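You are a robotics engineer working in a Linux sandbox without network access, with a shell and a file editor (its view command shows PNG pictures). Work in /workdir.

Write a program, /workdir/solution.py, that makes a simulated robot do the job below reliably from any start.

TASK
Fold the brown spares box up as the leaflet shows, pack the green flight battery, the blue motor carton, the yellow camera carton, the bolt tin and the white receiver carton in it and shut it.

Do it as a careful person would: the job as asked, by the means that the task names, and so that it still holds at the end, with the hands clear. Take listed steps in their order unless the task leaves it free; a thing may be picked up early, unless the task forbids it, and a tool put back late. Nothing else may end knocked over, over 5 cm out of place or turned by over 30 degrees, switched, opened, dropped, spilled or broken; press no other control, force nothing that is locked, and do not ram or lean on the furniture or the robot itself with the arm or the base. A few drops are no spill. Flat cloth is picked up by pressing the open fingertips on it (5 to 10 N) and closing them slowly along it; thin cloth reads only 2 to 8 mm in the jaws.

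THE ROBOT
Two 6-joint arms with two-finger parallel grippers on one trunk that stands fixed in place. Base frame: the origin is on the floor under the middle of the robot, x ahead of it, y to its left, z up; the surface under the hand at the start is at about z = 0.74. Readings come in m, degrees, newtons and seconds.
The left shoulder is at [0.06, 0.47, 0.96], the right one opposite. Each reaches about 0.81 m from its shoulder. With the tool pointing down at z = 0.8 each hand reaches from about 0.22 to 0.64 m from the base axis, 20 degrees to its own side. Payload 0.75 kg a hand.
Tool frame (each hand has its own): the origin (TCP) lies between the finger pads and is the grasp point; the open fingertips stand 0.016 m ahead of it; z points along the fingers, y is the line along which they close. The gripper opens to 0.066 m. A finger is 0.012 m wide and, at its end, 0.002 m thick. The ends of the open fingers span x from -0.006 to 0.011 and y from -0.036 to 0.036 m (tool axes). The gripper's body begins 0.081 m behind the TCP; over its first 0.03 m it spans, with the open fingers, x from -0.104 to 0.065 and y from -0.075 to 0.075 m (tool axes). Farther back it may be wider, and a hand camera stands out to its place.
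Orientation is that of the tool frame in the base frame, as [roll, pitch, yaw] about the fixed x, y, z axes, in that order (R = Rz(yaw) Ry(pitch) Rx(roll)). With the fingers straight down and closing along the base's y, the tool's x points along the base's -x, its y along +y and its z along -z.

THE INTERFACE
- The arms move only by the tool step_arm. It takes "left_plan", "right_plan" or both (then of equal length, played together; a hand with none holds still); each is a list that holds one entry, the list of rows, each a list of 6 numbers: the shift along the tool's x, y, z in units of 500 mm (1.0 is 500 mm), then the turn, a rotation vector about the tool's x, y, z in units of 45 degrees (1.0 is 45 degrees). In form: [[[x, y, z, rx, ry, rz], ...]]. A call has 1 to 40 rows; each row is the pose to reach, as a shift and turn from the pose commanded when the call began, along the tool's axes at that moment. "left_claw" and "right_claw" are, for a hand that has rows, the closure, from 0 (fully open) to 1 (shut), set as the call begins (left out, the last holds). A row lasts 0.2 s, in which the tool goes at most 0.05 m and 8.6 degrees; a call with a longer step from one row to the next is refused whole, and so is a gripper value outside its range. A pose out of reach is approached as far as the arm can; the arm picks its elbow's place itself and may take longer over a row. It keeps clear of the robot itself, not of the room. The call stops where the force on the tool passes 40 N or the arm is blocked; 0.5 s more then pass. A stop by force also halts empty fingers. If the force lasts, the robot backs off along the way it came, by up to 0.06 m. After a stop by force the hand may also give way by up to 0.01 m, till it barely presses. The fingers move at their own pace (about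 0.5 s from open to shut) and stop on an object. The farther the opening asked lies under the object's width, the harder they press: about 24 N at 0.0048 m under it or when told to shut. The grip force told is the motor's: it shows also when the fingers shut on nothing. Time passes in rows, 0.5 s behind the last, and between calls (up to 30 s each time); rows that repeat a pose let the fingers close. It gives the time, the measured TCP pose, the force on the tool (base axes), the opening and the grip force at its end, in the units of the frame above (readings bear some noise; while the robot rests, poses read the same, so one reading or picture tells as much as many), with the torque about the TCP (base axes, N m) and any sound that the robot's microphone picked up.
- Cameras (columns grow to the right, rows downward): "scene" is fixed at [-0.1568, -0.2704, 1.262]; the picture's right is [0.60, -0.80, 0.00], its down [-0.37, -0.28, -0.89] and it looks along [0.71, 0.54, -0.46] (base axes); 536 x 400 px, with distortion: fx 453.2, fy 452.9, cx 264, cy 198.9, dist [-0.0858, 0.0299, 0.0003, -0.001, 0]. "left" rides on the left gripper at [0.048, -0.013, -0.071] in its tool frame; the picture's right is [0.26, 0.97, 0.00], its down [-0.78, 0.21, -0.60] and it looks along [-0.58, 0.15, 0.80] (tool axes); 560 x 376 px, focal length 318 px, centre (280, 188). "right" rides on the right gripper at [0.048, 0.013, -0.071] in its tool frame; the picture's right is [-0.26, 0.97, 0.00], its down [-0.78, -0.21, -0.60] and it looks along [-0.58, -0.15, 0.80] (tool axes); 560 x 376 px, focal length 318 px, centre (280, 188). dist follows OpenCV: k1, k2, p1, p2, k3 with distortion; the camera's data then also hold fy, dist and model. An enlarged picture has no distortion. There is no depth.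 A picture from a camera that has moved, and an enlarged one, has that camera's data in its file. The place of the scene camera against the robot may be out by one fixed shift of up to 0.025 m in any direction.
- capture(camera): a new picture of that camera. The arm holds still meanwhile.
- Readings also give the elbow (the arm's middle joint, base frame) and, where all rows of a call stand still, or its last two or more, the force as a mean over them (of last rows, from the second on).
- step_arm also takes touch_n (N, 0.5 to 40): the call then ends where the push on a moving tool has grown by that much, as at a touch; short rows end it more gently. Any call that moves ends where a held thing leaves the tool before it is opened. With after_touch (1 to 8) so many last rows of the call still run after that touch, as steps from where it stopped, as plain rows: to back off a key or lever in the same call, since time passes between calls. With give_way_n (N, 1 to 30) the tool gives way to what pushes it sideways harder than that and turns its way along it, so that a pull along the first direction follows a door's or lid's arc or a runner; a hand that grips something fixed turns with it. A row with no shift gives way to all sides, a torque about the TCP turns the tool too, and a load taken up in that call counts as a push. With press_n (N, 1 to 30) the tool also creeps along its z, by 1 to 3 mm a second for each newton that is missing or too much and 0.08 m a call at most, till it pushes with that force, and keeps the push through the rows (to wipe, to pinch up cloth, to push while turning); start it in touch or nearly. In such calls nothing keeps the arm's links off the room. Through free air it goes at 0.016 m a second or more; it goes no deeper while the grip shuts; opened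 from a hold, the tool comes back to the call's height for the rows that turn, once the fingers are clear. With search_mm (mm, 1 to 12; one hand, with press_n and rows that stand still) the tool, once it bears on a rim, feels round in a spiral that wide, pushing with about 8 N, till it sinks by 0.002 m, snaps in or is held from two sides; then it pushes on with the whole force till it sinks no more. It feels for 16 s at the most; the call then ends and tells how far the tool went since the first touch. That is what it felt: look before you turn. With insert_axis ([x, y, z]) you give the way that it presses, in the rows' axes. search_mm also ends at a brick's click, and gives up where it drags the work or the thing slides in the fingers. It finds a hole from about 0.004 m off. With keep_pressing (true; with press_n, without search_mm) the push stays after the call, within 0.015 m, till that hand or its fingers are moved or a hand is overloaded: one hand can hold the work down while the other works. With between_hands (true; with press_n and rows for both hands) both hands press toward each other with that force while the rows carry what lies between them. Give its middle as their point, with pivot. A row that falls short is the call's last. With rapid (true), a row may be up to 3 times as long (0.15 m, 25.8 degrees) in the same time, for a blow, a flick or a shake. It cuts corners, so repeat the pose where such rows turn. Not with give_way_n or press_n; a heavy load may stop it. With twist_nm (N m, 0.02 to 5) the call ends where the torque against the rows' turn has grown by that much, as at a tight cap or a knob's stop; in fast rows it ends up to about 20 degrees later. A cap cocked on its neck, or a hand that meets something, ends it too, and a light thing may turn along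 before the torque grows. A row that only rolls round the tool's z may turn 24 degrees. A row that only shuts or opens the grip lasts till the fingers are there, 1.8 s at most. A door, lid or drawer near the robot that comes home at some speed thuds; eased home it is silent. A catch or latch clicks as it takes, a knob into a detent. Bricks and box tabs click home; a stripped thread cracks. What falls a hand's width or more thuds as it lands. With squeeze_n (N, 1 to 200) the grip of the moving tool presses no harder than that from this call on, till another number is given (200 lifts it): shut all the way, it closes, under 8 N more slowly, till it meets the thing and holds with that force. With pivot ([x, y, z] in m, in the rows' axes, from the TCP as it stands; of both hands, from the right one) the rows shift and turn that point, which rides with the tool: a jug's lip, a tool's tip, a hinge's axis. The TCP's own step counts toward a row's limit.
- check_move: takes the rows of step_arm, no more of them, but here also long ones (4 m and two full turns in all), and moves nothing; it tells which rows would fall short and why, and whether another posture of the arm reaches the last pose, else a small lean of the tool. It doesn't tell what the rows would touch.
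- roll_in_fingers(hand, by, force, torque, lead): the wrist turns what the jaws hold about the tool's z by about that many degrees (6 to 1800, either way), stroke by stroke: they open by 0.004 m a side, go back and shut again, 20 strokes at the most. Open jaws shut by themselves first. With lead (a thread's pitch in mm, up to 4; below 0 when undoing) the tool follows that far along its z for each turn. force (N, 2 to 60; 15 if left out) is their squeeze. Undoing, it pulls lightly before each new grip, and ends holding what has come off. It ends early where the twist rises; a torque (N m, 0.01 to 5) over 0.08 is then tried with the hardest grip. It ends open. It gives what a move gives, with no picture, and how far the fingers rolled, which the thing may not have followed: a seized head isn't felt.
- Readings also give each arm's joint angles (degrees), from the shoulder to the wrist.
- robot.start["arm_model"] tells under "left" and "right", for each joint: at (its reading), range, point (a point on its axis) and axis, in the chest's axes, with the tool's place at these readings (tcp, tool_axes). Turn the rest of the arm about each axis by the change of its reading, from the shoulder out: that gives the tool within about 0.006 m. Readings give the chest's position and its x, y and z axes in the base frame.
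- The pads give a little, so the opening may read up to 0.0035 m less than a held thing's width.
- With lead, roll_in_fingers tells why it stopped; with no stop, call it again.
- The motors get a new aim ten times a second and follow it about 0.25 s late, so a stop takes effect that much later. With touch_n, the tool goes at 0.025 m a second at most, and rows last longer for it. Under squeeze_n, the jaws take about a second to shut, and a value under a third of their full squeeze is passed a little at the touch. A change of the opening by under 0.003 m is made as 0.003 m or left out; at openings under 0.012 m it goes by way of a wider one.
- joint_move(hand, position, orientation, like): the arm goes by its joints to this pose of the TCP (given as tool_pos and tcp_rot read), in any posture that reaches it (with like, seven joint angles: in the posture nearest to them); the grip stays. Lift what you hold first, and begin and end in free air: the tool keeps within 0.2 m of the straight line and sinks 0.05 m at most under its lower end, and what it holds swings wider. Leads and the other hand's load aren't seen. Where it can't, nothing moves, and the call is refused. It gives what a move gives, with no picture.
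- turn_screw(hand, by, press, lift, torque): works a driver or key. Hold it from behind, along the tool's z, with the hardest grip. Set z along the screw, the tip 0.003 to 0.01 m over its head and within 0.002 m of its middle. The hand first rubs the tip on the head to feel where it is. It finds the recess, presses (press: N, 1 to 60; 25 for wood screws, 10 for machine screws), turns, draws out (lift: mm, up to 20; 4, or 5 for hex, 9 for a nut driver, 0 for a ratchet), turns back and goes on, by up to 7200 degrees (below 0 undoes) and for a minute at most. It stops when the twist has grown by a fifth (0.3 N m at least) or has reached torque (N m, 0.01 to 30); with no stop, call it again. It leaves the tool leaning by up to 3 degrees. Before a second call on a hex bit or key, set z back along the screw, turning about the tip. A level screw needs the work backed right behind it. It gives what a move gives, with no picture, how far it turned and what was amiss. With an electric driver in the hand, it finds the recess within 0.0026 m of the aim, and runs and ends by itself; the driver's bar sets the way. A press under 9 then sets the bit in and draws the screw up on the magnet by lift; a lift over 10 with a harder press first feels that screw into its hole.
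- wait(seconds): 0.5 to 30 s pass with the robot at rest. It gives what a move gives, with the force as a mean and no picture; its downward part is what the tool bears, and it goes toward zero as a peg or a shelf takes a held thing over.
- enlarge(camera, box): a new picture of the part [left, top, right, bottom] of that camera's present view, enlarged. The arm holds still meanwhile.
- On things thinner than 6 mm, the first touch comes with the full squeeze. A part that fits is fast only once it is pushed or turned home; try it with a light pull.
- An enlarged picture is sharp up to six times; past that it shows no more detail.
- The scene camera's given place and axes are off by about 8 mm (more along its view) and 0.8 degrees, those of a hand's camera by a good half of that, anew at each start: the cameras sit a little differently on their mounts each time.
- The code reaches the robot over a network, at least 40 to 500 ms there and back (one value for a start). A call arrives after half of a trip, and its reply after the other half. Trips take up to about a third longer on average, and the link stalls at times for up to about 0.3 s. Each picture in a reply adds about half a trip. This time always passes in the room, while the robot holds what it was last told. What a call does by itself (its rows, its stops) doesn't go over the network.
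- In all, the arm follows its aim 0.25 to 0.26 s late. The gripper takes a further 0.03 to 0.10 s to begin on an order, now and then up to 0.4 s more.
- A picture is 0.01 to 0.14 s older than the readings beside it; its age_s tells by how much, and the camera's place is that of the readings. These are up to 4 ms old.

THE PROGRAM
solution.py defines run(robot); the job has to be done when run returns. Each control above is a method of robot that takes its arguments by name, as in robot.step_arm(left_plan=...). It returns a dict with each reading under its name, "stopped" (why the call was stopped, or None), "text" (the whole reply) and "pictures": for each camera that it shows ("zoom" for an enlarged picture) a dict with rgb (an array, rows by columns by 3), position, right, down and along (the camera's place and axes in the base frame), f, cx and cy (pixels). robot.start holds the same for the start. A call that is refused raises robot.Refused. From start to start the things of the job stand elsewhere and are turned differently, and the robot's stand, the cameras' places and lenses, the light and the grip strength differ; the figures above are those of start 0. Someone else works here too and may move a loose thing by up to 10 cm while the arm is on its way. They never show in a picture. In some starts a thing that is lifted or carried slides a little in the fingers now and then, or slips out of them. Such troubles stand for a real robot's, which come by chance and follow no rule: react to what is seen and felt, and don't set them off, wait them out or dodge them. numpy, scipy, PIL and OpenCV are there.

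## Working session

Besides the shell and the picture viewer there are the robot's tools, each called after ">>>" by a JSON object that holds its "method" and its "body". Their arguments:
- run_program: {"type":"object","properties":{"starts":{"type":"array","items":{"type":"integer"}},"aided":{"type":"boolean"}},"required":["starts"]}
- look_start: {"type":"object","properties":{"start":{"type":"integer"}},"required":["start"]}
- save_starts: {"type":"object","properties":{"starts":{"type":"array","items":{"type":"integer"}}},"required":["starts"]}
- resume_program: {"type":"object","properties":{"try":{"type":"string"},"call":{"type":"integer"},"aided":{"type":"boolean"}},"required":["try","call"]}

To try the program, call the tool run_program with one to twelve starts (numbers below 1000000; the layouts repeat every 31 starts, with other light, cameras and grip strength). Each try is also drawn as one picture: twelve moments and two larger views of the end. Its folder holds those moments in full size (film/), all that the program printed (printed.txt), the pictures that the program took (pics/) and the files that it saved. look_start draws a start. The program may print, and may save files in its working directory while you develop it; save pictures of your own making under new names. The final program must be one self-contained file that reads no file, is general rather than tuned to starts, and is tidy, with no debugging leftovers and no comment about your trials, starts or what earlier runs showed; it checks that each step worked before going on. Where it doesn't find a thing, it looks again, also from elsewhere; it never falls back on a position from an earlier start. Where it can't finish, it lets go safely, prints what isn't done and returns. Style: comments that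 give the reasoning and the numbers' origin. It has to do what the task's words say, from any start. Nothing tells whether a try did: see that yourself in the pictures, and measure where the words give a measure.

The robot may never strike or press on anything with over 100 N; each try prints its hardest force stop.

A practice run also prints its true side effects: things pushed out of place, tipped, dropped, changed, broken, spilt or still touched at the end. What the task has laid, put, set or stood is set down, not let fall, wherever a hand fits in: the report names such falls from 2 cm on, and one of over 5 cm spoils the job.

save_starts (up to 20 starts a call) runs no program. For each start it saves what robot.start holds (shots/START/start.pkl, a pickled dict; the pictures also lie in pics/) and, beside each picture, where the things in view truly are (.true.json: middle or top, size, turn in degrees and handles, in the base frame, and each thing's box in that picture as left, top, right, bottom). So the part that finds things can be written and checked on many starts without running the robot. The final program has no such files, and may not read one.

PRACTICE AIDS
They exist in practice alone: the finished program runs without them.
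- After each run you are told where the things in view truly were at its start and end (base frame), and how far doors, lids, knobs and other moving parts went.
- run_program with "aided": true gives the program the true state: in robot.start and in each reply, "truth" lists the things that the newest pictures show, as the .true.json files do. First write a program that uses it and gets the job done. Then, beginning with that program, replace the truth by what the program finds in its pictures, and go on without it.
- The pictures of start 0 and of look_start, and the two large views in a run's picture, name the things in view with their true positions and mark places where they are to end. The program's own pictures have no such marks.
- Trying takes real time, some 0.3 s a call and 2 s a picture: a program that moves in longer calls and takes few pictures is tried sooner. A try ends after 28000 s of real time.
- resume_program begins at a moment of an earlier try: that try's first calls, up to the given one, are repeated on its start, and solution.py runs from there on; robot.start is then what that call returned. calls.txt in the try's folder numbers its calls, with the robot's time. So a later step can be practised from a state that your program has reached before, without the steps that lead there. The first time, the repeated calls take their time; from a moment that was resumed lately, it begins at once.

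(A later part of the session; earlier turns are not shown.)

```bash
cd /workdir; cat src/kin.py src/lens.py src/arm.py
```

```text
from functools import lru_cache

import cv2
import numpy as np
from scipy.optimize import least_squares
from scipy.spatial.transform import Rotation as Rot

MM = 1e-3
X, Y, Z = np.eye(3)


# ---------------------------------------------------------------- geometry

def unit(v):
    v = np.asarray(v, float)
    return v / np.linalg.norm(v)


def rot(axis, deg):
    return cv2.Rodrigues(unit(axis) * np.radians(deg))[0]


def rotvec(R):
    return Rot.from_matrix(R).as_rotvec()


def pose(R=None, p=(0, 0, 0)):
    T = np.eye(4)
    if R is not None:
        T[:3, :3] = R
    T[:3, 3] = p
    return T


def inv(T):
    return pose(T[:3, :3].T, -T[:3, :3].T @ T[:3, 3])


def apply(T, points):
    return np.asarray(points, float) @ T[:3, :3].T + T[:3, 3]


def nudge(x):
    """The pose of a shift x[:3] (m) and a rotation vector x[3:] (radians)."""
    return pose(cv2.Rodrigues(np.array(x[3:6], float))[0], x[:3])


def hinge(point, axis, deg):
    R = rot(axis, deg)
    return pose(R, point - R @ np.asarray(point, float))


def shifted(T, d):
    return pose(T[:3, :3], T[:3, 3] + d)


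def gap(A, B):
    """Distance (m) and angle (degrees) between two poses."""
    c = (np.trace(A[:3, :3].T @ B[:3, :3]) - 1) / 2
    return np.linalg.norm(A[:3, 3] - B[:3, 3]), np.degrees(np.arccos(np.clip(c, -1, 1)))


def blend(A, B, t, about=(0, 0, 0)):
    """The pose at t between A and B; the point 'about' (tool axes) goes straight."""
    R = A[:3, :3] @ cv2.Rodrigues(t * rotvec(A[:3, :3].T @ B[:3, :3]))[0]
    return pose(R, (1 - t) * apply(A, about) + t * apply(B, about) - R @ about)


def spin(i, a):
    """Rotation by a (radians) about the coordinate axis i."""
    j, k = (i + 1) % 3, (i + 2) % 3
    R = np.eye(3)
    R[j, j] = R[k, k] = np.cos(a)
    R[k, j] = np.sin(a)
    R[j, k] = -R[k, j]
    return R


def on_table(x, y, heading, height):
    return pose(spin(2, heading), (x, y, height))


def heading_of(T):
    return np.arctan2(T[1, 0], T[0, 0])


class Chain:
    """Kinematics of one arm. The link lengths are those of robot.start["arm_model"];
    its third joint is fixed and left out. The right arm mirrors the left."""

    UPPER, FORE, HAND = np.array([0.06, 0, 0.3]), 0.3, 0.2
    FLANGE = np.array([[0, 0, 1.0], [0, 1, 0], [-1, 0, 0]])

    def __init__(self, side, start):
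        model = start["arm_model"][side]
        self.sign = -1.0 if side == "left" else 1.0
        self.shoulder = np.add(model["point"][1], start["chest position"])
        self.limits = np.radians(np.delete(model["range"], 2, 0))

    def links(self, q):
        """Tool pose, joint axes and a point on each axis."""
        s = self.sign
        waist = spin(2, s * q[0])
        elbow = self.shoulder + waist @ spin(1, q[1]) @ self.UPPER
        fore = waist @ spin(1, q[1] + q[2] - np.pi / 2)
        wrist = elbow + fore[:, 0] * self.FORE
        rolled = fore @ spin(0, s * q[3])
        hand = rolled @ spin(1, q[4]) @ spin(0, s * q[5])
        axes = [s * Z, waist[:, 1], waist[:, 1], s * fore[:, 0], rolled[:, 1], s * hand[:, 0]]
        points = [self.shoulder, self.shoulder, elbow, wrist, wrist, wrist]
        return pose(hand @ self.FLANGE, wrist + hand[:, 0] * self.HAND), np.array(axes), np.array(points)

    def forward(self, q):
        return self.links(q)[0]

    def inverse(self, T, near=None):
        """Joint angles for T with the elbow up, or None. Of the two wrist postures it takes
        the one nearest to 'near', else the one with the wrist bent down."""
        s = self.sign
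        w = T[:3, 3] - T[:3, 2] * self.HAND - self.shoulder
        heading, r, d = np.arctan2(w[1], w[0]), np.hypot(w[0], w[1]), np.linalg.norm(w)
        upper = np.linalg.norm(self.UPPER)
        c = (upper ** 2 + d ** 2 - self.FORE ** 2) / (2 * upper * d)
        if abs(c) > 1:
            return None
        lean = np.arctan2(r, w[2]) - np.arccos(c) - np.arctan2(self.UPPER[0], self.UPPER[2])
        elbow = spin(1, lean) @ self.UPPER
        pitch = np.arctan2(elbow[2] - w[2], r - elbow[0])
        M = (spin(2, heading) @ spin(1, pitch)).T @ T[:3, :3] @ self.FLANGE.T
        both = [np.array([s * heading, lean, pitch - lean + np.pi / 2,
                          s * np.arctan2(k * M[1, 0], -k * M[2, 0]),
                          k * np.arccos(np.clip(M[0, 0], -1, 1)),
                          s * np.arctan2(k * M[0, 1], k * M[0, 2])]) for k in (1, -1)]
        return both[0] if near is None else min(both, key=lambda q: np.abs(q - near).sum())
from kin import *
# ---------------------------------------------------------------- cameras

def pixels(shot, points):
    """Columns and rows of points given in the camera's axes."""
    z = np.maximum(points[..., 2], 1e-3)
    x, y = points[..., 0] / z, points[..., 1] / z
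    if "dist" in shot:
        k1, k2, p1, p2, k3 = shot["dist"]
        r2 = np.minimum(x * x + y * y, 1.5)
        s = 1 + k1 * r2 + k2 * r2 ** 2 + k3 * r2 ** 3
        x, y = x * s + 2 * p1 * x * y + p2 * (r2 + 2 * x * x), y * s + p1 * (r2 + 2 * y * y) + 2 * p2 * x * y
    return np.stack([shot["f"] * x + shot["cx"], shot.get("fy", shot["f"]) * y + shot["cy"]], -1) - 0.5


def sample(image, uv):
    uv = uv.astype(np.float32)
    return cv2.remap(image, uv[..., 0], uv[..., 1], cv2.INTER_LINEAR, borderMode=cv2.BORDER_REPLICATE)


def in_view(shot, uv, rim=3):
    h, w = shot["rgb"].shape[:2]
    return (uv[..., 0] > rim) & (uv[..., 0] < w - 1 - rim) & (uv[..., 1] > rim) & (uv[..., 1] < h - 1 - rim)


def painted(shot, solids):
    """The pixels that convex solids cover, each given by points on it."""
    mask, view = np.zeros(shot["rgb"].shape[:2], np.uint8), inv(shot["pose"])
    for points in solids:
        points = apply(view, points)
        points = points[points[:, 2] > 0.02]
        if len(points) > 2:
            cv2.fillConvexPoly(mask, cv2.convexHull(np.int32(pixels(shot, points) * 16)), 1, shift=4)
    return mask
from kin import *
from lens import *
# ---------------------------------------------------------------- the arms

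class Trouble(Exception):
    """A step did not work."""


class Stopped(Trouble):
    """The robot ended a move by itself."""


class Slipped(Stopped):
    """What the fingers held has left them."""


# The fingers as the scene camera shows them (tool axes, m): each ends in an edge 10 mm wide and
# 1.3 mm thick, 16 mm ahead of the TCP. From there back the inner face falls away by 0.095, the
# outer face by 0.43, and the two narrow sides by 0.2 (+x) and 0.35 (-x).
TIP = np.array([3.6, 0, 16]) * MM
OPEN = 66 * MM


def finger(k, width=OPEN):
    """The middle of the inner edge of the fingertip on the side k (+1 or -1) of the tool's y."""
    return TIP + [0, k * width / 2, 0]


@lru_cache
def hand_points(width):
    """Points on the hand's skin (tool axes), about 7 mm apart on the fingers, which come first."""
    points = []
    for k in (-1, 1):
        for d in range(0, 85, 7):
            inner, outer = width / MM / 2 + 0.095 * d, width / MM / 2 + min(1.3 + 0.43 * d, 30)
            xs = np.linspace(max(-1.4 - 0.35 * d, -28), 8.6 + 0.2 * d, 2 + d // 14)
            points += [(x, k * y, 16 - d) for x in xs for y in (inner, outer)]
    # the jaws' rail, the camera, its bracket on the other side, and the wrist
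    for xs, half, z in (((-22, 22), 77, -74), ((48, 65), 35, -62), ((-104, -80, -55), 25, -94), ((-35, 35), 35, -170)):
        points += [(x, y, z - dz) for x in xs for y in np.linspace(-half, half, 7) for dz in (0, 30)]
    return np.array(points) * MM


def claw_for(width):
    return float(np.clip(1 - width / OPEN, 0, 1))


def tool(point, at, along, across):
    """Tool pose with its own 'point' at 'at', the fingers along 'along', y near 'across'."""
    z = unit(along)
    y = unit(across - z * np.dot(across, z))
    R = np.c_[np.cross(y, z), y, z]
    return pose(R, at - R @ point)


class Arm:
    """One arm, driven by where its fingers truly are.

    A joint comes to rest short of its command by its friction and its sag, both measured from
    commands and readings in free air, so every row is sent that much farther. The zero errors
    of the joints and the camera's seat are found anew at each start (see calibrate)."""

    FRICTION = np.radians([0.13, 1.0, 0.36, 0.08, 0.16, 0.15])
    SAG = np.radians([0, 2.88, 1.45, 2.4, 2.0, 0])  # per metre of level lever
    STIFFNESS = np.array([170, 195, 300, 75, 135, 10.0])  # N m per radian
    press, press_at = 0.0, TIP  # newtons with which this point of the tool bears down
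    drag = np.zeros(3)  # how hard it pulls along the table meanwhile, as a share of that
    pinning = False  # it holds the blank down while the other hand works
    lost = False  # after a stop the commanded pose is known to some millimetres only

    def __init__(self, side, start):
        self.side = side
        self.chain = Chain(side, start)
        self.zero = np.zeros(6)   # true joint angles less the readings
        self.seat = np.eye(4)     # true tool frame in the frame that the joints give
        self.read(start)
        self.told_mount = inv(self.reading) @ camera_pose(start["pictures"][side])
        self.mount = self.told_mount
        self.command = self.reading
        self.aim = self.q         # joint angles last aimed at
        self.slack = np.zeros(6)  # where each joint stands in its friction band, -1 to 1
        self.drift = np.zeros(3)  # what the command has to lie beside the model's

    def read(self, reply):
        R = Rot.from_euler("xyz", reply[self.side + "_tcp_rot"], degrees=True).as_matrix()
        self.reading = pose(R, reply[self.side + "_tool_pos"])
        coarse = np.radians(np.delete(reply[self.side + "_joint angles"], 2))
        fine = self.chain.inverse(self.reading, coarse)
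        self.q = fine if fine is not None and np.abs(fine - coarse).max() < 0.03 else coarse
        self.width = reply[self.side + "_gripper_width"]
        self.force = np.array(reply[self.side + "_ft_force"])

    def true(self, q):
        return self.chain.forward(q + self.zero) @ self.seat

    @property
    def now(self):
        return self.true(self.q)

    @property
    def goal(self):
        return self.true(self.aim)

    def solve(self, T, near=None):
        q = self.chain.inverse(T @ inv(self.seat), near)
        return None if q is None else q - self.zero

    def margin(self, q):
        """How many degrees q keeps from the joints' ends, a straight elbow (11.3) and the
        wrist's singular posture; below 0 it should not be used."""
        if q is None:
            return -180.0
        low, high = self.chain.limits.T
        return np.degrees(min((q - low).min() - 0.07, (high - q).min() - 0.07, q[2] - 0.40, q[4] - 0.14))

    def sag(self, q):
        T, axes, points = self.chain.links(q)
        loads = np.array([points[3]] * 3 + [T[:3, 3]] * 3)
        return self.SAG * (np.cross(loads - points, Z) * axes).sum(1)

    def lean(self, q):
        """How far each joint is to be sent beyond q for the hand to bear down."""
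        T, axes, points = self.chain.links(q)
        force = self.press * (self.drag - Z)
        return np.cross(axes, apply(T, self.press_at) - points) @ force / self.STIFFNESS

    def lead(self, q, slack):
        """How far each joint is to be sent ahead for its friction. The shoulder's grows with the
        arm's weight on it; where the hand bears down, the table carries much of that."""
        wrist = self.chain.links(q)[2][3] - self.chain.shoulder
        lead = self.FRICTION * slack
        lead[1] *= (0.33 + 1.8 * np.hypot(*wrist[:2])) * (1 - min(self.press / 17, 1) * (0.7 if slack[1] < 0 else 0.2))
        return lead

    def rows(self, path, loaded):
        """Commands for a path of joint angles. Under load the reading lags on purpose, so the
        path goes on from the last aim; in free air it goes on from the reading."""
        last, slack, out = self.aim if loaded else self.q, self.slack, []
        for q in path:
            slack = np.clip(slack + (q - last) / np.radians(0.1), -1, 1)
            T = self.chain.forward(q + self.sag(q) + self.lean(q) + self.lead(q, slack))
            out.append((shifted(T, self.drift), q, slack))
            last = q
        return out


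class Rig:
    """The robot with both its arms."""

    ROW, TURN = 0.048, 8.3  # the most that a row may go, m and degrees

    def __init__(self, robot):
        self.robot = robot
        self.left, self.right = self.arms = [Arm(s, robot.start) for s in ("left", "right")]
        self.text = ""

    def other(self, arm):
        return self.left if arm is self.right else self.right

    def call(self, name, **args):
        try:
            reply = getattr(self.robot, name)(**args)
        except self.robot.Refused as refusal:
            raise Trouble(f"the robot refused a move: {refusal}") from None
        if "left_tool_pos" in reply:
            for arm in self.arms:
                arm.read(reply)
            self.text += reply["text"]
        return reply

    def jump(self, arm, q):
        """Go by the joints, in free air. It also makes the commanded pose known exactly."""
        T = arm.chain.forward(q + arm.sag(q))
        self.call("joint_move", hand=arm.side, position=T[:3, 3].tolist(),
                  orientation=Rot.from_matrix(T[:3, :3]).as_euler("xyz", degrees=True).tolist(),
                  like=np.insert(np.degrees(q), 2, 0).tolist())
        arm.command, arm.aim, arm.drift, arm.lost = T, q, np.zeros(3), False
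        arm.slack = np.clip((q - arm.q) / arm.FRICTION, -1, 1)

    def play(self, paths, width=None, loaded=False, rest=1, **options):
        """Send {arm: joint angles for each row}."""
        n = max(len(p) for p in paths.values()) + rest
        plans = {a: a.rows(list(p) + [p[-1]] * (n - len(p)), loaded) for a, p in paths.items()}
        steps = {a: [] for a in plans}
        for i in range(n):  # split the rows that the friction's lead has made too long
            before = {a: plans[a][i - 1][0] if i else a.command for a in plans}
            parts = max(int(max(np.divide(gap(before[a], plans[a][i][0]), (self.ROW, self.TURN)))) + 1
                        for a in plans)
            for a in plans:
                T, q, slack = plans[a][i]
                steps[a] += [(blend(before[a], T, (k + 1) / parts), q, slack) for k in range(parts)]
        for a, w in (width or {}).items():
            options[a.side + "_claw"] = claw_for(w)
        for first in range(0, len(next(iter(steps.values()))), 40):
            args = dict(options)
            for a in steps:
                moves = [inv(a.command) @ s[0] for s in steps[a][first:first + 40]]
                args[a.side + "_plan"] = [[np.r_[D[:3, 3] / 0.5, np.degrees(rotvec(D[:3, :3])) / 45].tolist()
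                                           for D in moves]]
            stopped = self.call("step_arm", **args)["stopped"]
            if stopped:  # both hands' commands are now their measured poses
                for a in self.arms:
                    a.command, a.aim = a.chain.forward(a.q + a.sag(a.q)), a.q
                    a.slack, a.lost = np.zeros(6), True
                for a in self.arms:
                    if a.pinning and a not in paths:
                        self.play({a: [a.aim]}, loaded=True, rest=0)
                    else:
                        a.press, a.pinning = 0.0, False
                raise (Slipped if "left the tool" in stopped else Stopped)(stopped)
            for a in steps:
                a.command, a.aim, a.slack = steps[a][first:first + 40][-1]

    def trace(self, arm, poses, step=0.01, about=TIP):
        """Joint angles along straight lines through the poses, 'step' m (or 300 degrees
        for each metre of it) a row."""
        T, q, path = arm.goal, arm.aim, []
        for goal in poses:
            d = np.linalg.norm(apply(goal, about) - apply(T, about))
            n = int(max(d / step, gap(T, goal)[1] / min(7.0, 500 * step))) + 1
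            for k in range(n):
                q = arm.solve(blend(T, goal, (k + 1) / n, about), q)
                if q is None:
                    raise Trouble(f"the {arm.side} hand does not reach {goal[:3, 3].round(3)}")
                path.append(q)
            T = goal
        return path

    def move(self, arm, *poses, step=0.01, about=TIP, width=None, **options):
        return self.play({arm: self.trace(arm, poses, step, about)},
                         None if width is None else {arm: width}, **options)

    def swing(self, arm, *stations, width=None):
        """A free move through these joint angles, straight in the joints, 33 mm a row at the most."""
        fine = np.vstack([np.linspace(a, b, 9)[:-1] for a, b in zip((arm.aim,) + stations, stations)] + [stations[-1]])
        poses = [arm.true(q) for q in fine]
        rows = np.cumsum([0] + [max(np.divide(gap(a, b), (0.033, 7.2))) + 1e-6 for a, b in zip(poses, poses[1:])])
        marks = np.linspace(0, rows[-1], int(rows[-1]) + 2)[1:]
        self.play({arm: np.array([np.interp(marks, rows, joint) for joint in fine.T]).T}, None if width is None else {arm: width})
        if gap(arm.now, arm.goal)[0] > 0.025:
            arm.aim, arm.lost = arm.q, True
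            raise Trouble(f"the {arm.side} hand did not get where it was sent")

    def settle(self, arm, within=1 * MM, about=TIP, tries=4):
        """In free air, bring the reading to the aim; returns what is left."""
        for i in range(tries + 1):
            off = apply(arm.goal, about) - apply(arm.now, about)
            if np.linalg.norm(off) < within or i == tries:
                return off
            arm.drift = np.clip(arm.drift + 0.6 * off, -0.02, 0.02)
            self.play({arm: [arm.aim]})

    def grip(self, arm, width, rows=3, **options):
        return self.play({arm: [arm.aim] * rows}, {arm: width}, loaded=True, rest=0, **options)

    def look(self, arm=None):
        """A picture of a hand's camera, with the joint angles at which it was taken, or of the
        scene camera. "open" is 0 where the hand's own fingers may be."""
        name = arm.side if arm else "scene"
        shot = dict(self.call("capture", camera=name)["pictures"][name])
        shot["pose"], shot["open"] = camera_pose(shot), np.ones(shot["rgb"].shape[:2], np.uint8)
        if arm:
            q = arm.chain.inverse(shot["pose"] @ inv(arm.told_mount), arm.q)
            shot["q"] = arm.q if q is None else q
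            shot["pose"] = arm.true(shot["q"]) @ arm.mount
            points = hand_points(OPEN)
            fingers = [apply(arm.true(shot["q"]), points[(k * points[:, 1] > 0) & (points[:, 2] > -0.06)]) for k in (-1, 1)]
            shot["open"] -= cv2.dilate(painted(shot, fingers), np.ones((13, 13)))
        return shot


def camera_pose(shot):
    U, _, V = np.linalg.svd(np.c_[shot["right"], shot["down"], shot["along"]])
    return pose(U @ V, shot["position"])
```

```bash
cd /workdir; cat src/box.py src/bench.py src/goods.py src/survey.py
```

```text
from see import *
# ---------------------------------------------------------------- the box

def mirrored(half):
    return list(half) + [(-x, y) for x, y in half[::-1]]


def panel_table():
    """name: (parent, a point of the crease, the way the flat panel leaves it, outline), in mm on
    the flat blank, from a rectified picture of it. The origin is the middle of the floor, on the
    table; y runs toward the lid."""
    table = {
        "floor": (None, (0, 0), (0, 1), mirrored([(96.5, -91.5), (96.5, 91.5)])),
        "front wall": ("floor", (0, -91.5), (0, -1), mirrored([(98.3, -142.6), (98.3, -91.5)])),
        "wall top": ("front wall", (0, -142.6), (0, -1), mirrored([(94.3, -148.9), (94.3, -142.6)])),
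        "inner wall": ("wall top", (0, -148.9), (0, -1),
                       mirrored([(36, -200), (38, -203), (69, -203), (71, -200), (90.8, -200), (94, -148.9)])),
        "back wall": ("floor", (0, 91.5), (0, 1), mirrored([(96.5, 91.5), (96.5, 142.5)])),
        "lid": ("back wall", (0, 142.5), (0, 1), mirrored([(92.7, 142.5), (92.7, 315.5)])),
        "lid flap": ("lid", (0, 315.5), (0, 1), mirrored([(87, 315.5), (76, 359.6)])),
    }
    ear = [(100.3, 88), (146, 88), (146, 128), (136.5, 148), (100.3, 148)]
    wing = [(92, 149.6), (101, 151.3), (109.5, 157), (118, 167.5), (127, 182), (135, 197.5), (135, 293), (92, 309.6)]
    for name, s in (("right", 1), ("left", -1)):
        def placed(outline, t=1):
            return [(s * x, t * y) for x, y in outline][::s * t]
        table[name + " side"] = ("floor", (s * 96.5, 0), (s, 0), placed([(96.5, -89.2), (148, -89.2), (148, 89.2), (96.5, 89.2)]))
        table[name + " front ear"] = (name + " side", (s * 123, -88), (0, -1), placed(ear, -1))
        table[name + " back ear"] = (name + " side", (s * 123, 88), (0, 1), placed(ear))
        table[name + " lid wing"] = ("lid", (s * 92, 245), (s, 0), placed(wing))
    return table


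class Panel:
    def __init__(self, parent, point, outward, outline):
        self.parent, self.outline = parent, np.array(outline) * MM
        x = np.r_[outward, 0.0]
        # The crease's frame: x leaves it along the flat panel, z is up. Card bends at its middle.
        self.crease = pose(np.c_[x, np.cross(Z, x), Z], np.r_[np.array(point) * MM, CARD / 2])
        self.uncrease = inv(self.crease)
        self.rim, self.along = rim_points(self.outline)
        skin = np.vstack([np.pad(self.outline, ((0, 0), (0, 1))), self.rim[::4]])
        self.skin = np.vstack([skin, skin + Z * CARD])

    def folded(self, angle):
        return self.crease @ pose(spin(1, -np.radians(angle))) @ self.uncrease


PANELS = {name: Panel(*row) for name, row in panel_table().items()}


class Box:
    """Where the box is and how far each crease is bent."""

    def __init__(self, place, angles=None):
        self.place = place
        self.angle = dict.fromkeys(PANELS, 0.0) | (angles or {})
        self.frames = {"floor": place}

    def bent(self, angles):
        return Box(self.place, self.angle | angles)

    def frame(self, name):
        """Takes points of the flat blank to where they are on this panel."""
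        if name not in self.frames:
            self.frames[name] = self.frame(PANELS[name].parent) @ PANELS[name].folded(self.angle[name])
        return self.frames[name]

    def crease(self, name):
        return self.frame(PANELS[name].parent) @ PANELS[name].crease

    def slabs(self):
        """For each panel, points all round it."""
        return [apply(self.frame(name), panel.skin) for name, panel in PANELS.items()]
from goods import *
# ---------------------------------------------------------------- the work place

PARK = np.radians([5, 0, 75, 0, 95, 0])  # hand high beside the work, clear of the other arm
TRUNK = Block(pose(), (0.36, 1.2, 0.93))  # the robot keeps its hands out of this (from check_move)


def ease(arm, poses):
    """The least margin of the joints over the poses; more than 20 degrees is of no use."""
    q, least = None, 20.0
    for T in poses:
        q = arm.solve(T, q)
        if q is None:
            return -180.0
        least = min(least, arm.margin(q))
    return least


def viewpoint(arm, eye, target, right):
    """The tool pose that puts the hand's camera at 'eye', with 'target' a little above the middle
    of its picture, where the fingers hide the least."""
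    z = unit(target - eye)
    x = unit(right - z * np.dot(right, z))
    return pose(np.c_[x, np.cross(z, x), z] @ spin(0, np.radians(-8)), eye) @ inv(arm.mount)


class Bench:
    """What is known of the table, the box and the goods, and the free moves among them."""

    def __init__(self, rig):
        self.rig, self.ground = rig, Ground(0.74)
        self.box, self.goods = None, {}

    def blocks(self, arm, but=None):
        """The robot itself and the goods."""
        other = self.rig.other(arm).goal
        return [TRUNK, Block(other @ pose(p=(-0.02, 0, -0.2)), (0.17, 0.15, 0.14)),
                Block(other @ pose(p=(0, 0, -0.06)), (0.05, 0.1, 0.076))] + [t for name, t in self.goods.items() if name != but]

    def panels(self):
        spans = {name: (p.outline.min(0), p.outline.max(0)) for name, p in PANELS.items()}
        return [Block(self.box.frame(name) @ pose(p=np.r_[(low + high) / 2, 0]), np.r_[high - low, CARD])
                for name, (low, high) in spans.items()]

    def room(self, poses, blocks, width=OPEN, spared=0.0):
        """How far the hand, but for the last 'spared' m of its fingers, keeps from all things at each
        pose. What is only known as a patch on the table is taken as 6.5 cm high, and as 30 cm at
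        the back, where the leaflet stands."""
        skin = hand_points(width)
        skin = skin[skin[:, 2] <= TIP[2] - spared]
        points = np.array([apply(T, skin) for T in poses])
        height = points[..., 2] - self.ground.height
        apart = np.maximum(self.ground.at(self.ground.to_tall, points), height - np.where(points[..., 0] > 0.66, 0.3, 0.065))
        over = height + 0.8 * np.maximum(skin[:, 2] + 0.01, 0)  # the tips may touch the table
        return np.min([apart, over] + [b.distance(points) for b in blocks], axis=(0, 2))

    def best(self, arm, options, what, width=OPEN):
        """Of the options (cost, poses, way) for work on the box, the way that leaves the joints
        the most margin and the hand 8 mm of room."""
        blocks, panels, top, way = self.blocks(arm), self.panels(), -np.inf, None
        for score, poses, this in sorted(((ease(arm, p) - cost, p, w) for cost, p, w in options), key=lambda o: -o[0]):
            if score <= top:
                break
            room = min(self.room(poses, blocks, width).min(), self.room(poses, panels, width, 0.075).min())
            score -= max(8 - room / MM, 0)
            if score > top:
                top, way = score, this
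        if top < -25:
            raise Trouble(f"the {arm.side} hand finds no way to {what}")
        return way, top

    def travel(self, arm, goal, width=None, carried=None):
        """A free move to a pose or to joint angles. It is straight in the joints but for the
        shoulder, which lifts the hand over what is in the way."""
        rig, blocks = self.rig, self.blocks(arm, carried) + self.panels()
        if arm.lost:
            rig.jump(arm, arm.q)
        start, end = arm.aim, arm.solve(goal) if np.ndim(goal) == 2 else goal
        if end is None:
            raise Trouble(f"the {arm.side} hand does not reach {goal[:3, 3].round(3)}")
        t = np.linspace(0, 1, 19)
        ways = []
        for lift in np.radians(range(0, 41, 5)):
            path = start + np.outer(t, end - start) - np.outer(np.minimum(6 * np.minimum(t, 1 - t), 1) * lift, np.eye(6)[1])
            rooms = self.room([arm.true(q) for q in path], blocks)
            wanted = np.minimum(0.05 if carried else 0.035, np.minimum(rooms[0] + 0.05 * t, rooms[-1] + 0.05 * (1 - t)) - 0.003)
            ways.append((min((rooms - wanted).min(), 0) - lift * MM, path))
            if np.all(rooms > wanted):
                break
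        rig.swing(arm, *max(ways, key=lambda way: way[0])[1][[3, 15, 18]], width=width)

    def withdraw(self, arm):
        """Let go where the hand is, and leave: first back along the fingers, then up."""
        arm.press, arm.pinning, arm.aim = 0.0, False, arm.q
        back = arm.now @ pose(p=-Z * 0.02)
        self.rig.move(arm, shifted(arm.now, Z * 3 * MM), width=min(arm.width + 0.014, OPEN), squeeze_n=200)
        for rise in (0.07, 0.04, 0.01):
            if ease(arm, [back, shifted(back, Z * rise)]) > -4:
                self.rig.move(arm, back, shifted(back, Z * rise), step=0.015)
                break

    def until(self, done, step, what, tries=3):
        """Repeat a step until the check says that it has worked."""
        for _ in range(tries):
            try:
                step()
            except Trouble as trouble:
                print(f"{what}: {trouble}")
                for arm in self.rig.arms:
                    if not arm.pinning and arm.now[2, 3] < self.ground.height + 0.14:
                        self.withdraw(arm)
            if done():
                return
        raise Trouble(f"could not {what}")

    def view(self, arm, target, slant=(0, 0, 0), distance=0.24):
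        """A picture of this point, from above or, as 'slant' has it, from one side."""
        options = []
        for aside in [np.zeros(3)] + [rot(Z, a) @ X * r for a in range(0, 360, 45) for r in (0.25, 0.55, 0.9)]:
            for roll in range(0, 360, 30):
                T = viewpoint(arm, target + distance * unit(Z + slant + aside), target, rot(Z, roll) @ X)
                q = arm.solve(T)
                if arm.margin(q) > 3 and q[4] > 0.4:
                    options.append((np.linalg.norm((q - arm.aim) * [2, 2, 1, 1, 1, 0.7]) + 5 * np.linalg.norm(aside), T))
        blocks = self.blocks(arm) + self.panels()
        for _, T in sorted(options, key=lambda option: option[0]):
            if self.room([T], blocks)[0] > 0.025:
                self.travel(arm, T, OPEN)
                return self.rig.look(arm)
        raise Trouble(f"the {arm.side} hand finds no view of {target.round(2)}")

    def track(self, point=(0, 0, 0), loose=None, slant=(0, 0, 0), spread=(0.22, 0.22, 0)):
        """Look at this point of the box (mm, its axes) from two sides and bring its model up to date.
        Where the pictures do not bear the model out, look again from farther off and other sides."""
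        arm, loose = self.rig.left, loose or {}
        for turn, distance in ((0, 0.32), (90, 0.4), (0, 0.32), (45, 0.4), (90, 0.32), (135, 0.4), (45, 0.32)):
            target = apply(self.box.place, np.array(point) * MM)
            slants = [self.box.place[:3, :3] @ (slant + k * rot(Z, turn) @ spread) for k in (-1, 1)]
            slants.sort(key=lambda s: -np.dot(s, arm.now[:3, 3] - target))
            shots = [self.view(arm, target, s, distance) for s in slants]
            share, box = refit(self.box, shots, loose)
            if share < 0.85:  # it may have been pushed or moved
                places = [shifted(self.box.place, rot(Z, a) @ X * 0.02) for a in range(0, 360, 90)] + [self.ground.find(self.box, shots)[0]]
                fits = [refit(Box(place, self.box.angle), shots, loose) for place in places]
                share, box = max([(share + 0.03, box)] + fits, key=lambda fit: fit[0])
            if share > 0.65:
                jump, self.box = gap(box.place, self.box.place)[0], box
                if distance < 0.35 and jump < 0.05:
                    return self.box.angle
        raise Trouble("the box is not to be seen as expected")

    def nearer(self, point):
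        """The arm that looks after this part of the table; the other one makes room."""
        arm = self.rig.right if point[1] < 0.03 else self.rig.left
        self.make_room(arm, point)
        return arm

    def make_room(self, arm, point):
        other = self.rig.other(arm)
        if abs(other.now[1, 3] - point[1]) < 0.3:
            self.travel(other, PARK)

    def sight(self, arm, name, point):
        """Look straight down at this point. If the thing lies there, on any of its faces, note how."""
        shot = self.view(arm, np.r_[point[:2], self.ground.height + 0.025], distance=0.2)
        size = np.array(GOODS[name][0]) * MM
        fits = [spot(shot, name, size, self.ground.height, point, 0.05)]
        if fits[0][0] < 0.88:
            for order in ([0, 2, 1], [1, 2, 0]):
                share, thing = spot(shot, name, size[order], self.ground.height, point, 0.05)
                fits.append((share - 0.05, thing))
        share, thing = max(fits, key=lambda fit: fit[0])
        if share > 0.72:
            self.goods[name] = thing
        return share > 0.72

    def seek(self, names):
        """Look for these goods: where they were last seen, then all over the table, from the right on.
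        What looks like one of them from afar gets a close look."""
        missing = list(names)
        stations = [self.goods[name].place[:2, 3] for name in names if name in self.goods]
        stations += [(x, y) for y in (-0.18, -0.33, 0.0, 0.18, 0.36, 0.54) for x in (0.37, 0.53)]
        for station in stations:
            arm = self.nearer(station)
            shot = self.view(arm, np.r_[station, self.ground.height], distance=0.3)
            self.ground.add(shot, self.box)
            for name in list(missing):
                share, thing = spot(shot, name, np.array(GOODS[name][0]) * MM, self.ground.height, station, 0.16)
                if share > 0.35 and thing.place[0, 3] < 0.67 and self.sight(arm, name, thing.place[:3, 3]):
                    missing.remove(name)
            if not missing:
                return
        raise Trouble(f"the {' and the '.join(missing)} could not be found")
from track import *
# ---------------------------------------------------------------- finding the goods

class Block:
    """Something box-shaped that stands on its 'place'."""

    def __init__(self, place, size):
        self.place, self.size = place, np.array(size, float)

    def distance(self, points):
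        d = np.abs(apply(inv(self.place), points) - self.size * Z / 2) - self.size / 2
        return np.linalg.norm(np.maximum(d, 0), axis=-1) + np.minimum(d.max(-1), 0)


# Length, width and height (mm) as pictures show them, and the paint: the range of its hue (degrees)
# and its least saturation; None for white or bare metal.
TIN = "bolt tin"
GOODS = {
    "green flight battery": ((75, 34, 29), (95, 158, 0.22)),
    "blue motor carton": ((44, 44, 27), (205, 248, 0.42)),
    "yellow camera carton": ((50, 36, 26), (42, 68, 0.53)),
    TIN: ((45, 45, 20), None),
    "white receiver carton": ((42, 30, 20), None),
}
BOARD = 6 * MM  # thickness of the wooden board that they come on


def is_round(name, size):
    return name == TIN and size[0] == size[1]


def paint(shot, hue):
    """1 where a picture has this hue; for None, where it is grey and brighter than the table, as
    the tops of the tin (1.3 to 1.5 times) and of the white carton (1.6) are."""
    if hue is None:
        light, brown, tint = colours(shot)
        return np.float32(np.clip((light - 1.1) / 0.16, 0, 1) * (np.abs(brown) < 0.05) * (np.abs(tint) < 0.06))
    h, s, v = cv2.split(cv2.cvtColor(np.float32(cv2.GaussianBlur(shot["rgb"], (3, 3), 0)), cv2.COLOR_RGB2HSV))
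    return np.float32((h > hue[0]) & (h < hue[1]) & (s > hue[2]) & (v > 50))


def match(shot, name, size, foot, around, reach, cell, headings):
    """Lay the picture on a level plane through the thing and slide its outline over that, up to
    'reach' from 'around'. A coloured thing shows its sides too, a bright one only its top.
    Returns the share of the outline that is filled, less that of a rim round it, and the place."""
    hue, half = GOODS[name][1], int(0.06 / cell)
    steps = np.arange(-int(reach / cell) - half, int(reach / cell) + half + 1) * cell
    level = foot + size[2] * (1 if hue is None else 0.5)
    plane = np.dstack(np.meshgrid(around[0] + steps, around[1] + steps, level, indexing="ij"))
    points = apply(inv(shot["pose"]), plane)
    uv = pixels(shot, points)
    seen = in_view(shot, uv) & (points[..., 2] > 0.05)

    def disc(diameter):
        return cv2.getStructuringElement(cv2.MORPH_ELLIPSE, (int(diameter / cell) | 1,) * 2)

    # The print leaves holes and notches in the paint; the hull of each small patch is free of them.
    image = sample(paint(shot, hue) * shot["open"], uv) * seen
    image = cv2.morphologyEx(np.uint8(image > 0.35), cv2.MORPH_CLOSE, disc(0.008))
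    for patch in cv2.findContours(image, cv2.RETR_EXTERNAL, cv2.CHAIN_APPROX_SIMPLE)[0]:
        if cv2.minEnclosingCircle(patch)[1] * cell < 0.06:
            cv2.fillConvexPoly(image, cv2.convexHull(patch), 1)
    ray = np.r_[around[:2], level] - shot["pose"][:3, 3]
    aside = ray[:2] / ray[2] * (foot + size[2] - level)
    circle = is_round(name, size)
    angles = np.radians(range(0, 360, 10) if circle else range(45, 360, 90))
    outline = np.c_[np.cos(angles), np.sin(angles)] * size[:2] / (2 if circle else np.sqrt(2))
    found = []
    for heading in headings[:1] if circle else headings:
        corners = outline @ spin(2, heading)[:2, :2].T
        cells = np.vstack([corners + aside, corners - aside])[:, ::-1] / cell + half
        inside = cv2.fillConvexPoly(np.zeros((2 * half + 1,) * 2, np.uint8), cv2.convexHull(np.int32(cells * 16)), 1, shift=4)
        rim = cv2.dilate(inside, disc(0.014)) - inside
        fits = cv2.matchTemplate(np.float32(image), np.float32(inside / inside.sum() - rim / rim.sum()), cv2.TM_CCORR)
        found.append((fits.max(), heading, np.unravel_index(fits.argmax(), fits.shape)))
    share, heading, (i, j) = max(found)
    return share, on_table(*plane[i + half, j + half, :2], heading, foot)


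def spot(shot, name, size, table, around, reach):
    """How well the thing fits anywhere within 'reach' of 'around', and the thing as it lies there."""
    _, place = match(shot, name, size, table, around, reach, 3 * MM, np.radians(range(0, 180, 15)))
    angles = np.radians(range(0, 360, 10))
    ring = apply(place, np.c_[np.cos(angles), np.sin(angles), 0 * angles] * (size / 2 + 0.012))
    foot = table + BOARD * ((sample(evidence(shot), pixels(shot, apply(inv(shot["pose"]), ring))[None]) > 0.5).mean() > 0.3)
    share, place = match(shot, name, size, foot, place[:3, 3], 0.012, MM, np.radians(range(0, 180, 3)))
    for other, (its_size, hue) in GOODS.items():  # the tin and the white carton differ in shape only
        if hue == GOODS[name][1] and other != name:
            if match(shot, other, np.array(its_size) * MM, foot, place[:3, 3], 0.008, MM, np.radians(range(0, 180, 6)))[0] > share:
                return 0.0, None
    return share, Block(place, size)
from bench import *
# ---------------------------------------------------------------- looking round

def survey_poses(arm, blank, seed, count=7):
    """Views of the blank that lie far apart in the joints, so that each zero error shows."""
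    rng, found = np.random.default_rng(seed), []
    rim = apply(blank, rim_points(OUTLINE)[0])
    for _ in range(1500):
        target = apply(blank, [0, rng.uniform(-0.05, 0.22), 0])
        eye = target + rng.uniform([-0.2, -0.35, 0.2], [0.1, 0.35, 0.34])
        T = viewpoint(arm, eye, target, rot(Z, rng.uniform(0, 360)) @ X)
        q = arm.solve(T)
        if (arm.margin(q) > 8 and abs(q[3]) < 1.2 and T[2, 2] < -0.55 and T[2, 3] > blank[2, 3] + 0.13
                and 0.29 < T[0, 3] < 0.52 and apply(T, [-0.11, 0, -0.1])[0] < 0.6):
            p = apply(inv(T @ arm.mount), rim)
            # The fingers hide the picture's lower corners.
            clear = (p[:, 2] > 0) & (np.abs(p[:, 0]) < 0.8 * p[:, 2]) & (np.abs(p[:, 1]) < 0.55 * p[:, 2])
            clear &= (p[:, 1] < -0.2 * p[:, 2]) | (np.abs(p[:, 0]) < 0.35 * p[:, 2])
            found.append((clear.sum(), q))
    found = [q for _, q in sorted(found, key=lambda f: -f[0])[:max(2 * count, len(found) // 2)]]
    chosen = found[:1]
    while len(chosen) < min(count, len(found)):
        chosen.append(max(found, key=lambda q: min(np.linalg.norm((q - c) * [2, 2, 1, 1.5, 1.5, 0.7]) for c in chosen)))
    return sorted(chosen, key=lambda q: q[5])


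def survey(bench):
    """Find the blank, calibrate both arms on it, find the goods and map the table."""
    rig, flat, ground = bench.rig, Box(np.eye(4)), bench.ground
    for arm in rig.arms:
        rig.jump(arm, PARK)
    blank, share = ground.find(flat, [rig.look()])
    for attempt in range(3):
        if attempt or share < 0.4:  # look for it with the hands' cameras
            shots = []
            for arm in rig.arms:
                for turn in (-25, 15, 50):
                    rig.swing(arm, PARK + np.radians([turn, -10, 0, 0, -25, 0]), width=OPEN)
                    shots.append(rig.look(arm))
                rig.swing(arm, PARK)
            blank = ground.find(flat, shots)[0]
        shots = {arm: [] for arm in rig.arms}
        for arm in rig.arms:
            for q in survey_poses(arm, blank, attempt):
                rig.swing(arm, q, width=OPEN)
                shot = rig.look(arm)
                shots[arm].append(shot | {"blank": ground.find(flat, [shot], blank)[0]})
            rig.swing(arm, PARK)
        blank, counts, misfit = calibrate(shots, blank)
        if min(counts.values()) >= 4 and misfit < 1.3:
            break
        for arm in rig.arms:
            arm.zero, arm.seat, arm.mount = np.zeros(6), np.eye(4), arm.told_mount
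    else:
        raise Trouble("the flat box was not found")
    bench.box, bench.ground = Box(blank), Ground(blank[2, 3])
    for arm in rig.arms:
        for shot in shots[arm]:
            bench.ground.add(shot | {"pose": arm.true(shot["q"]) @ arm.mount}, bench.box)
    bench.ground.clear(bench.box)
    bench.ground.update()
    bench.seek(GOODS)
    bench.ground.update(bench.goods.values())
    bench.travel(rig.right, PARK)
```

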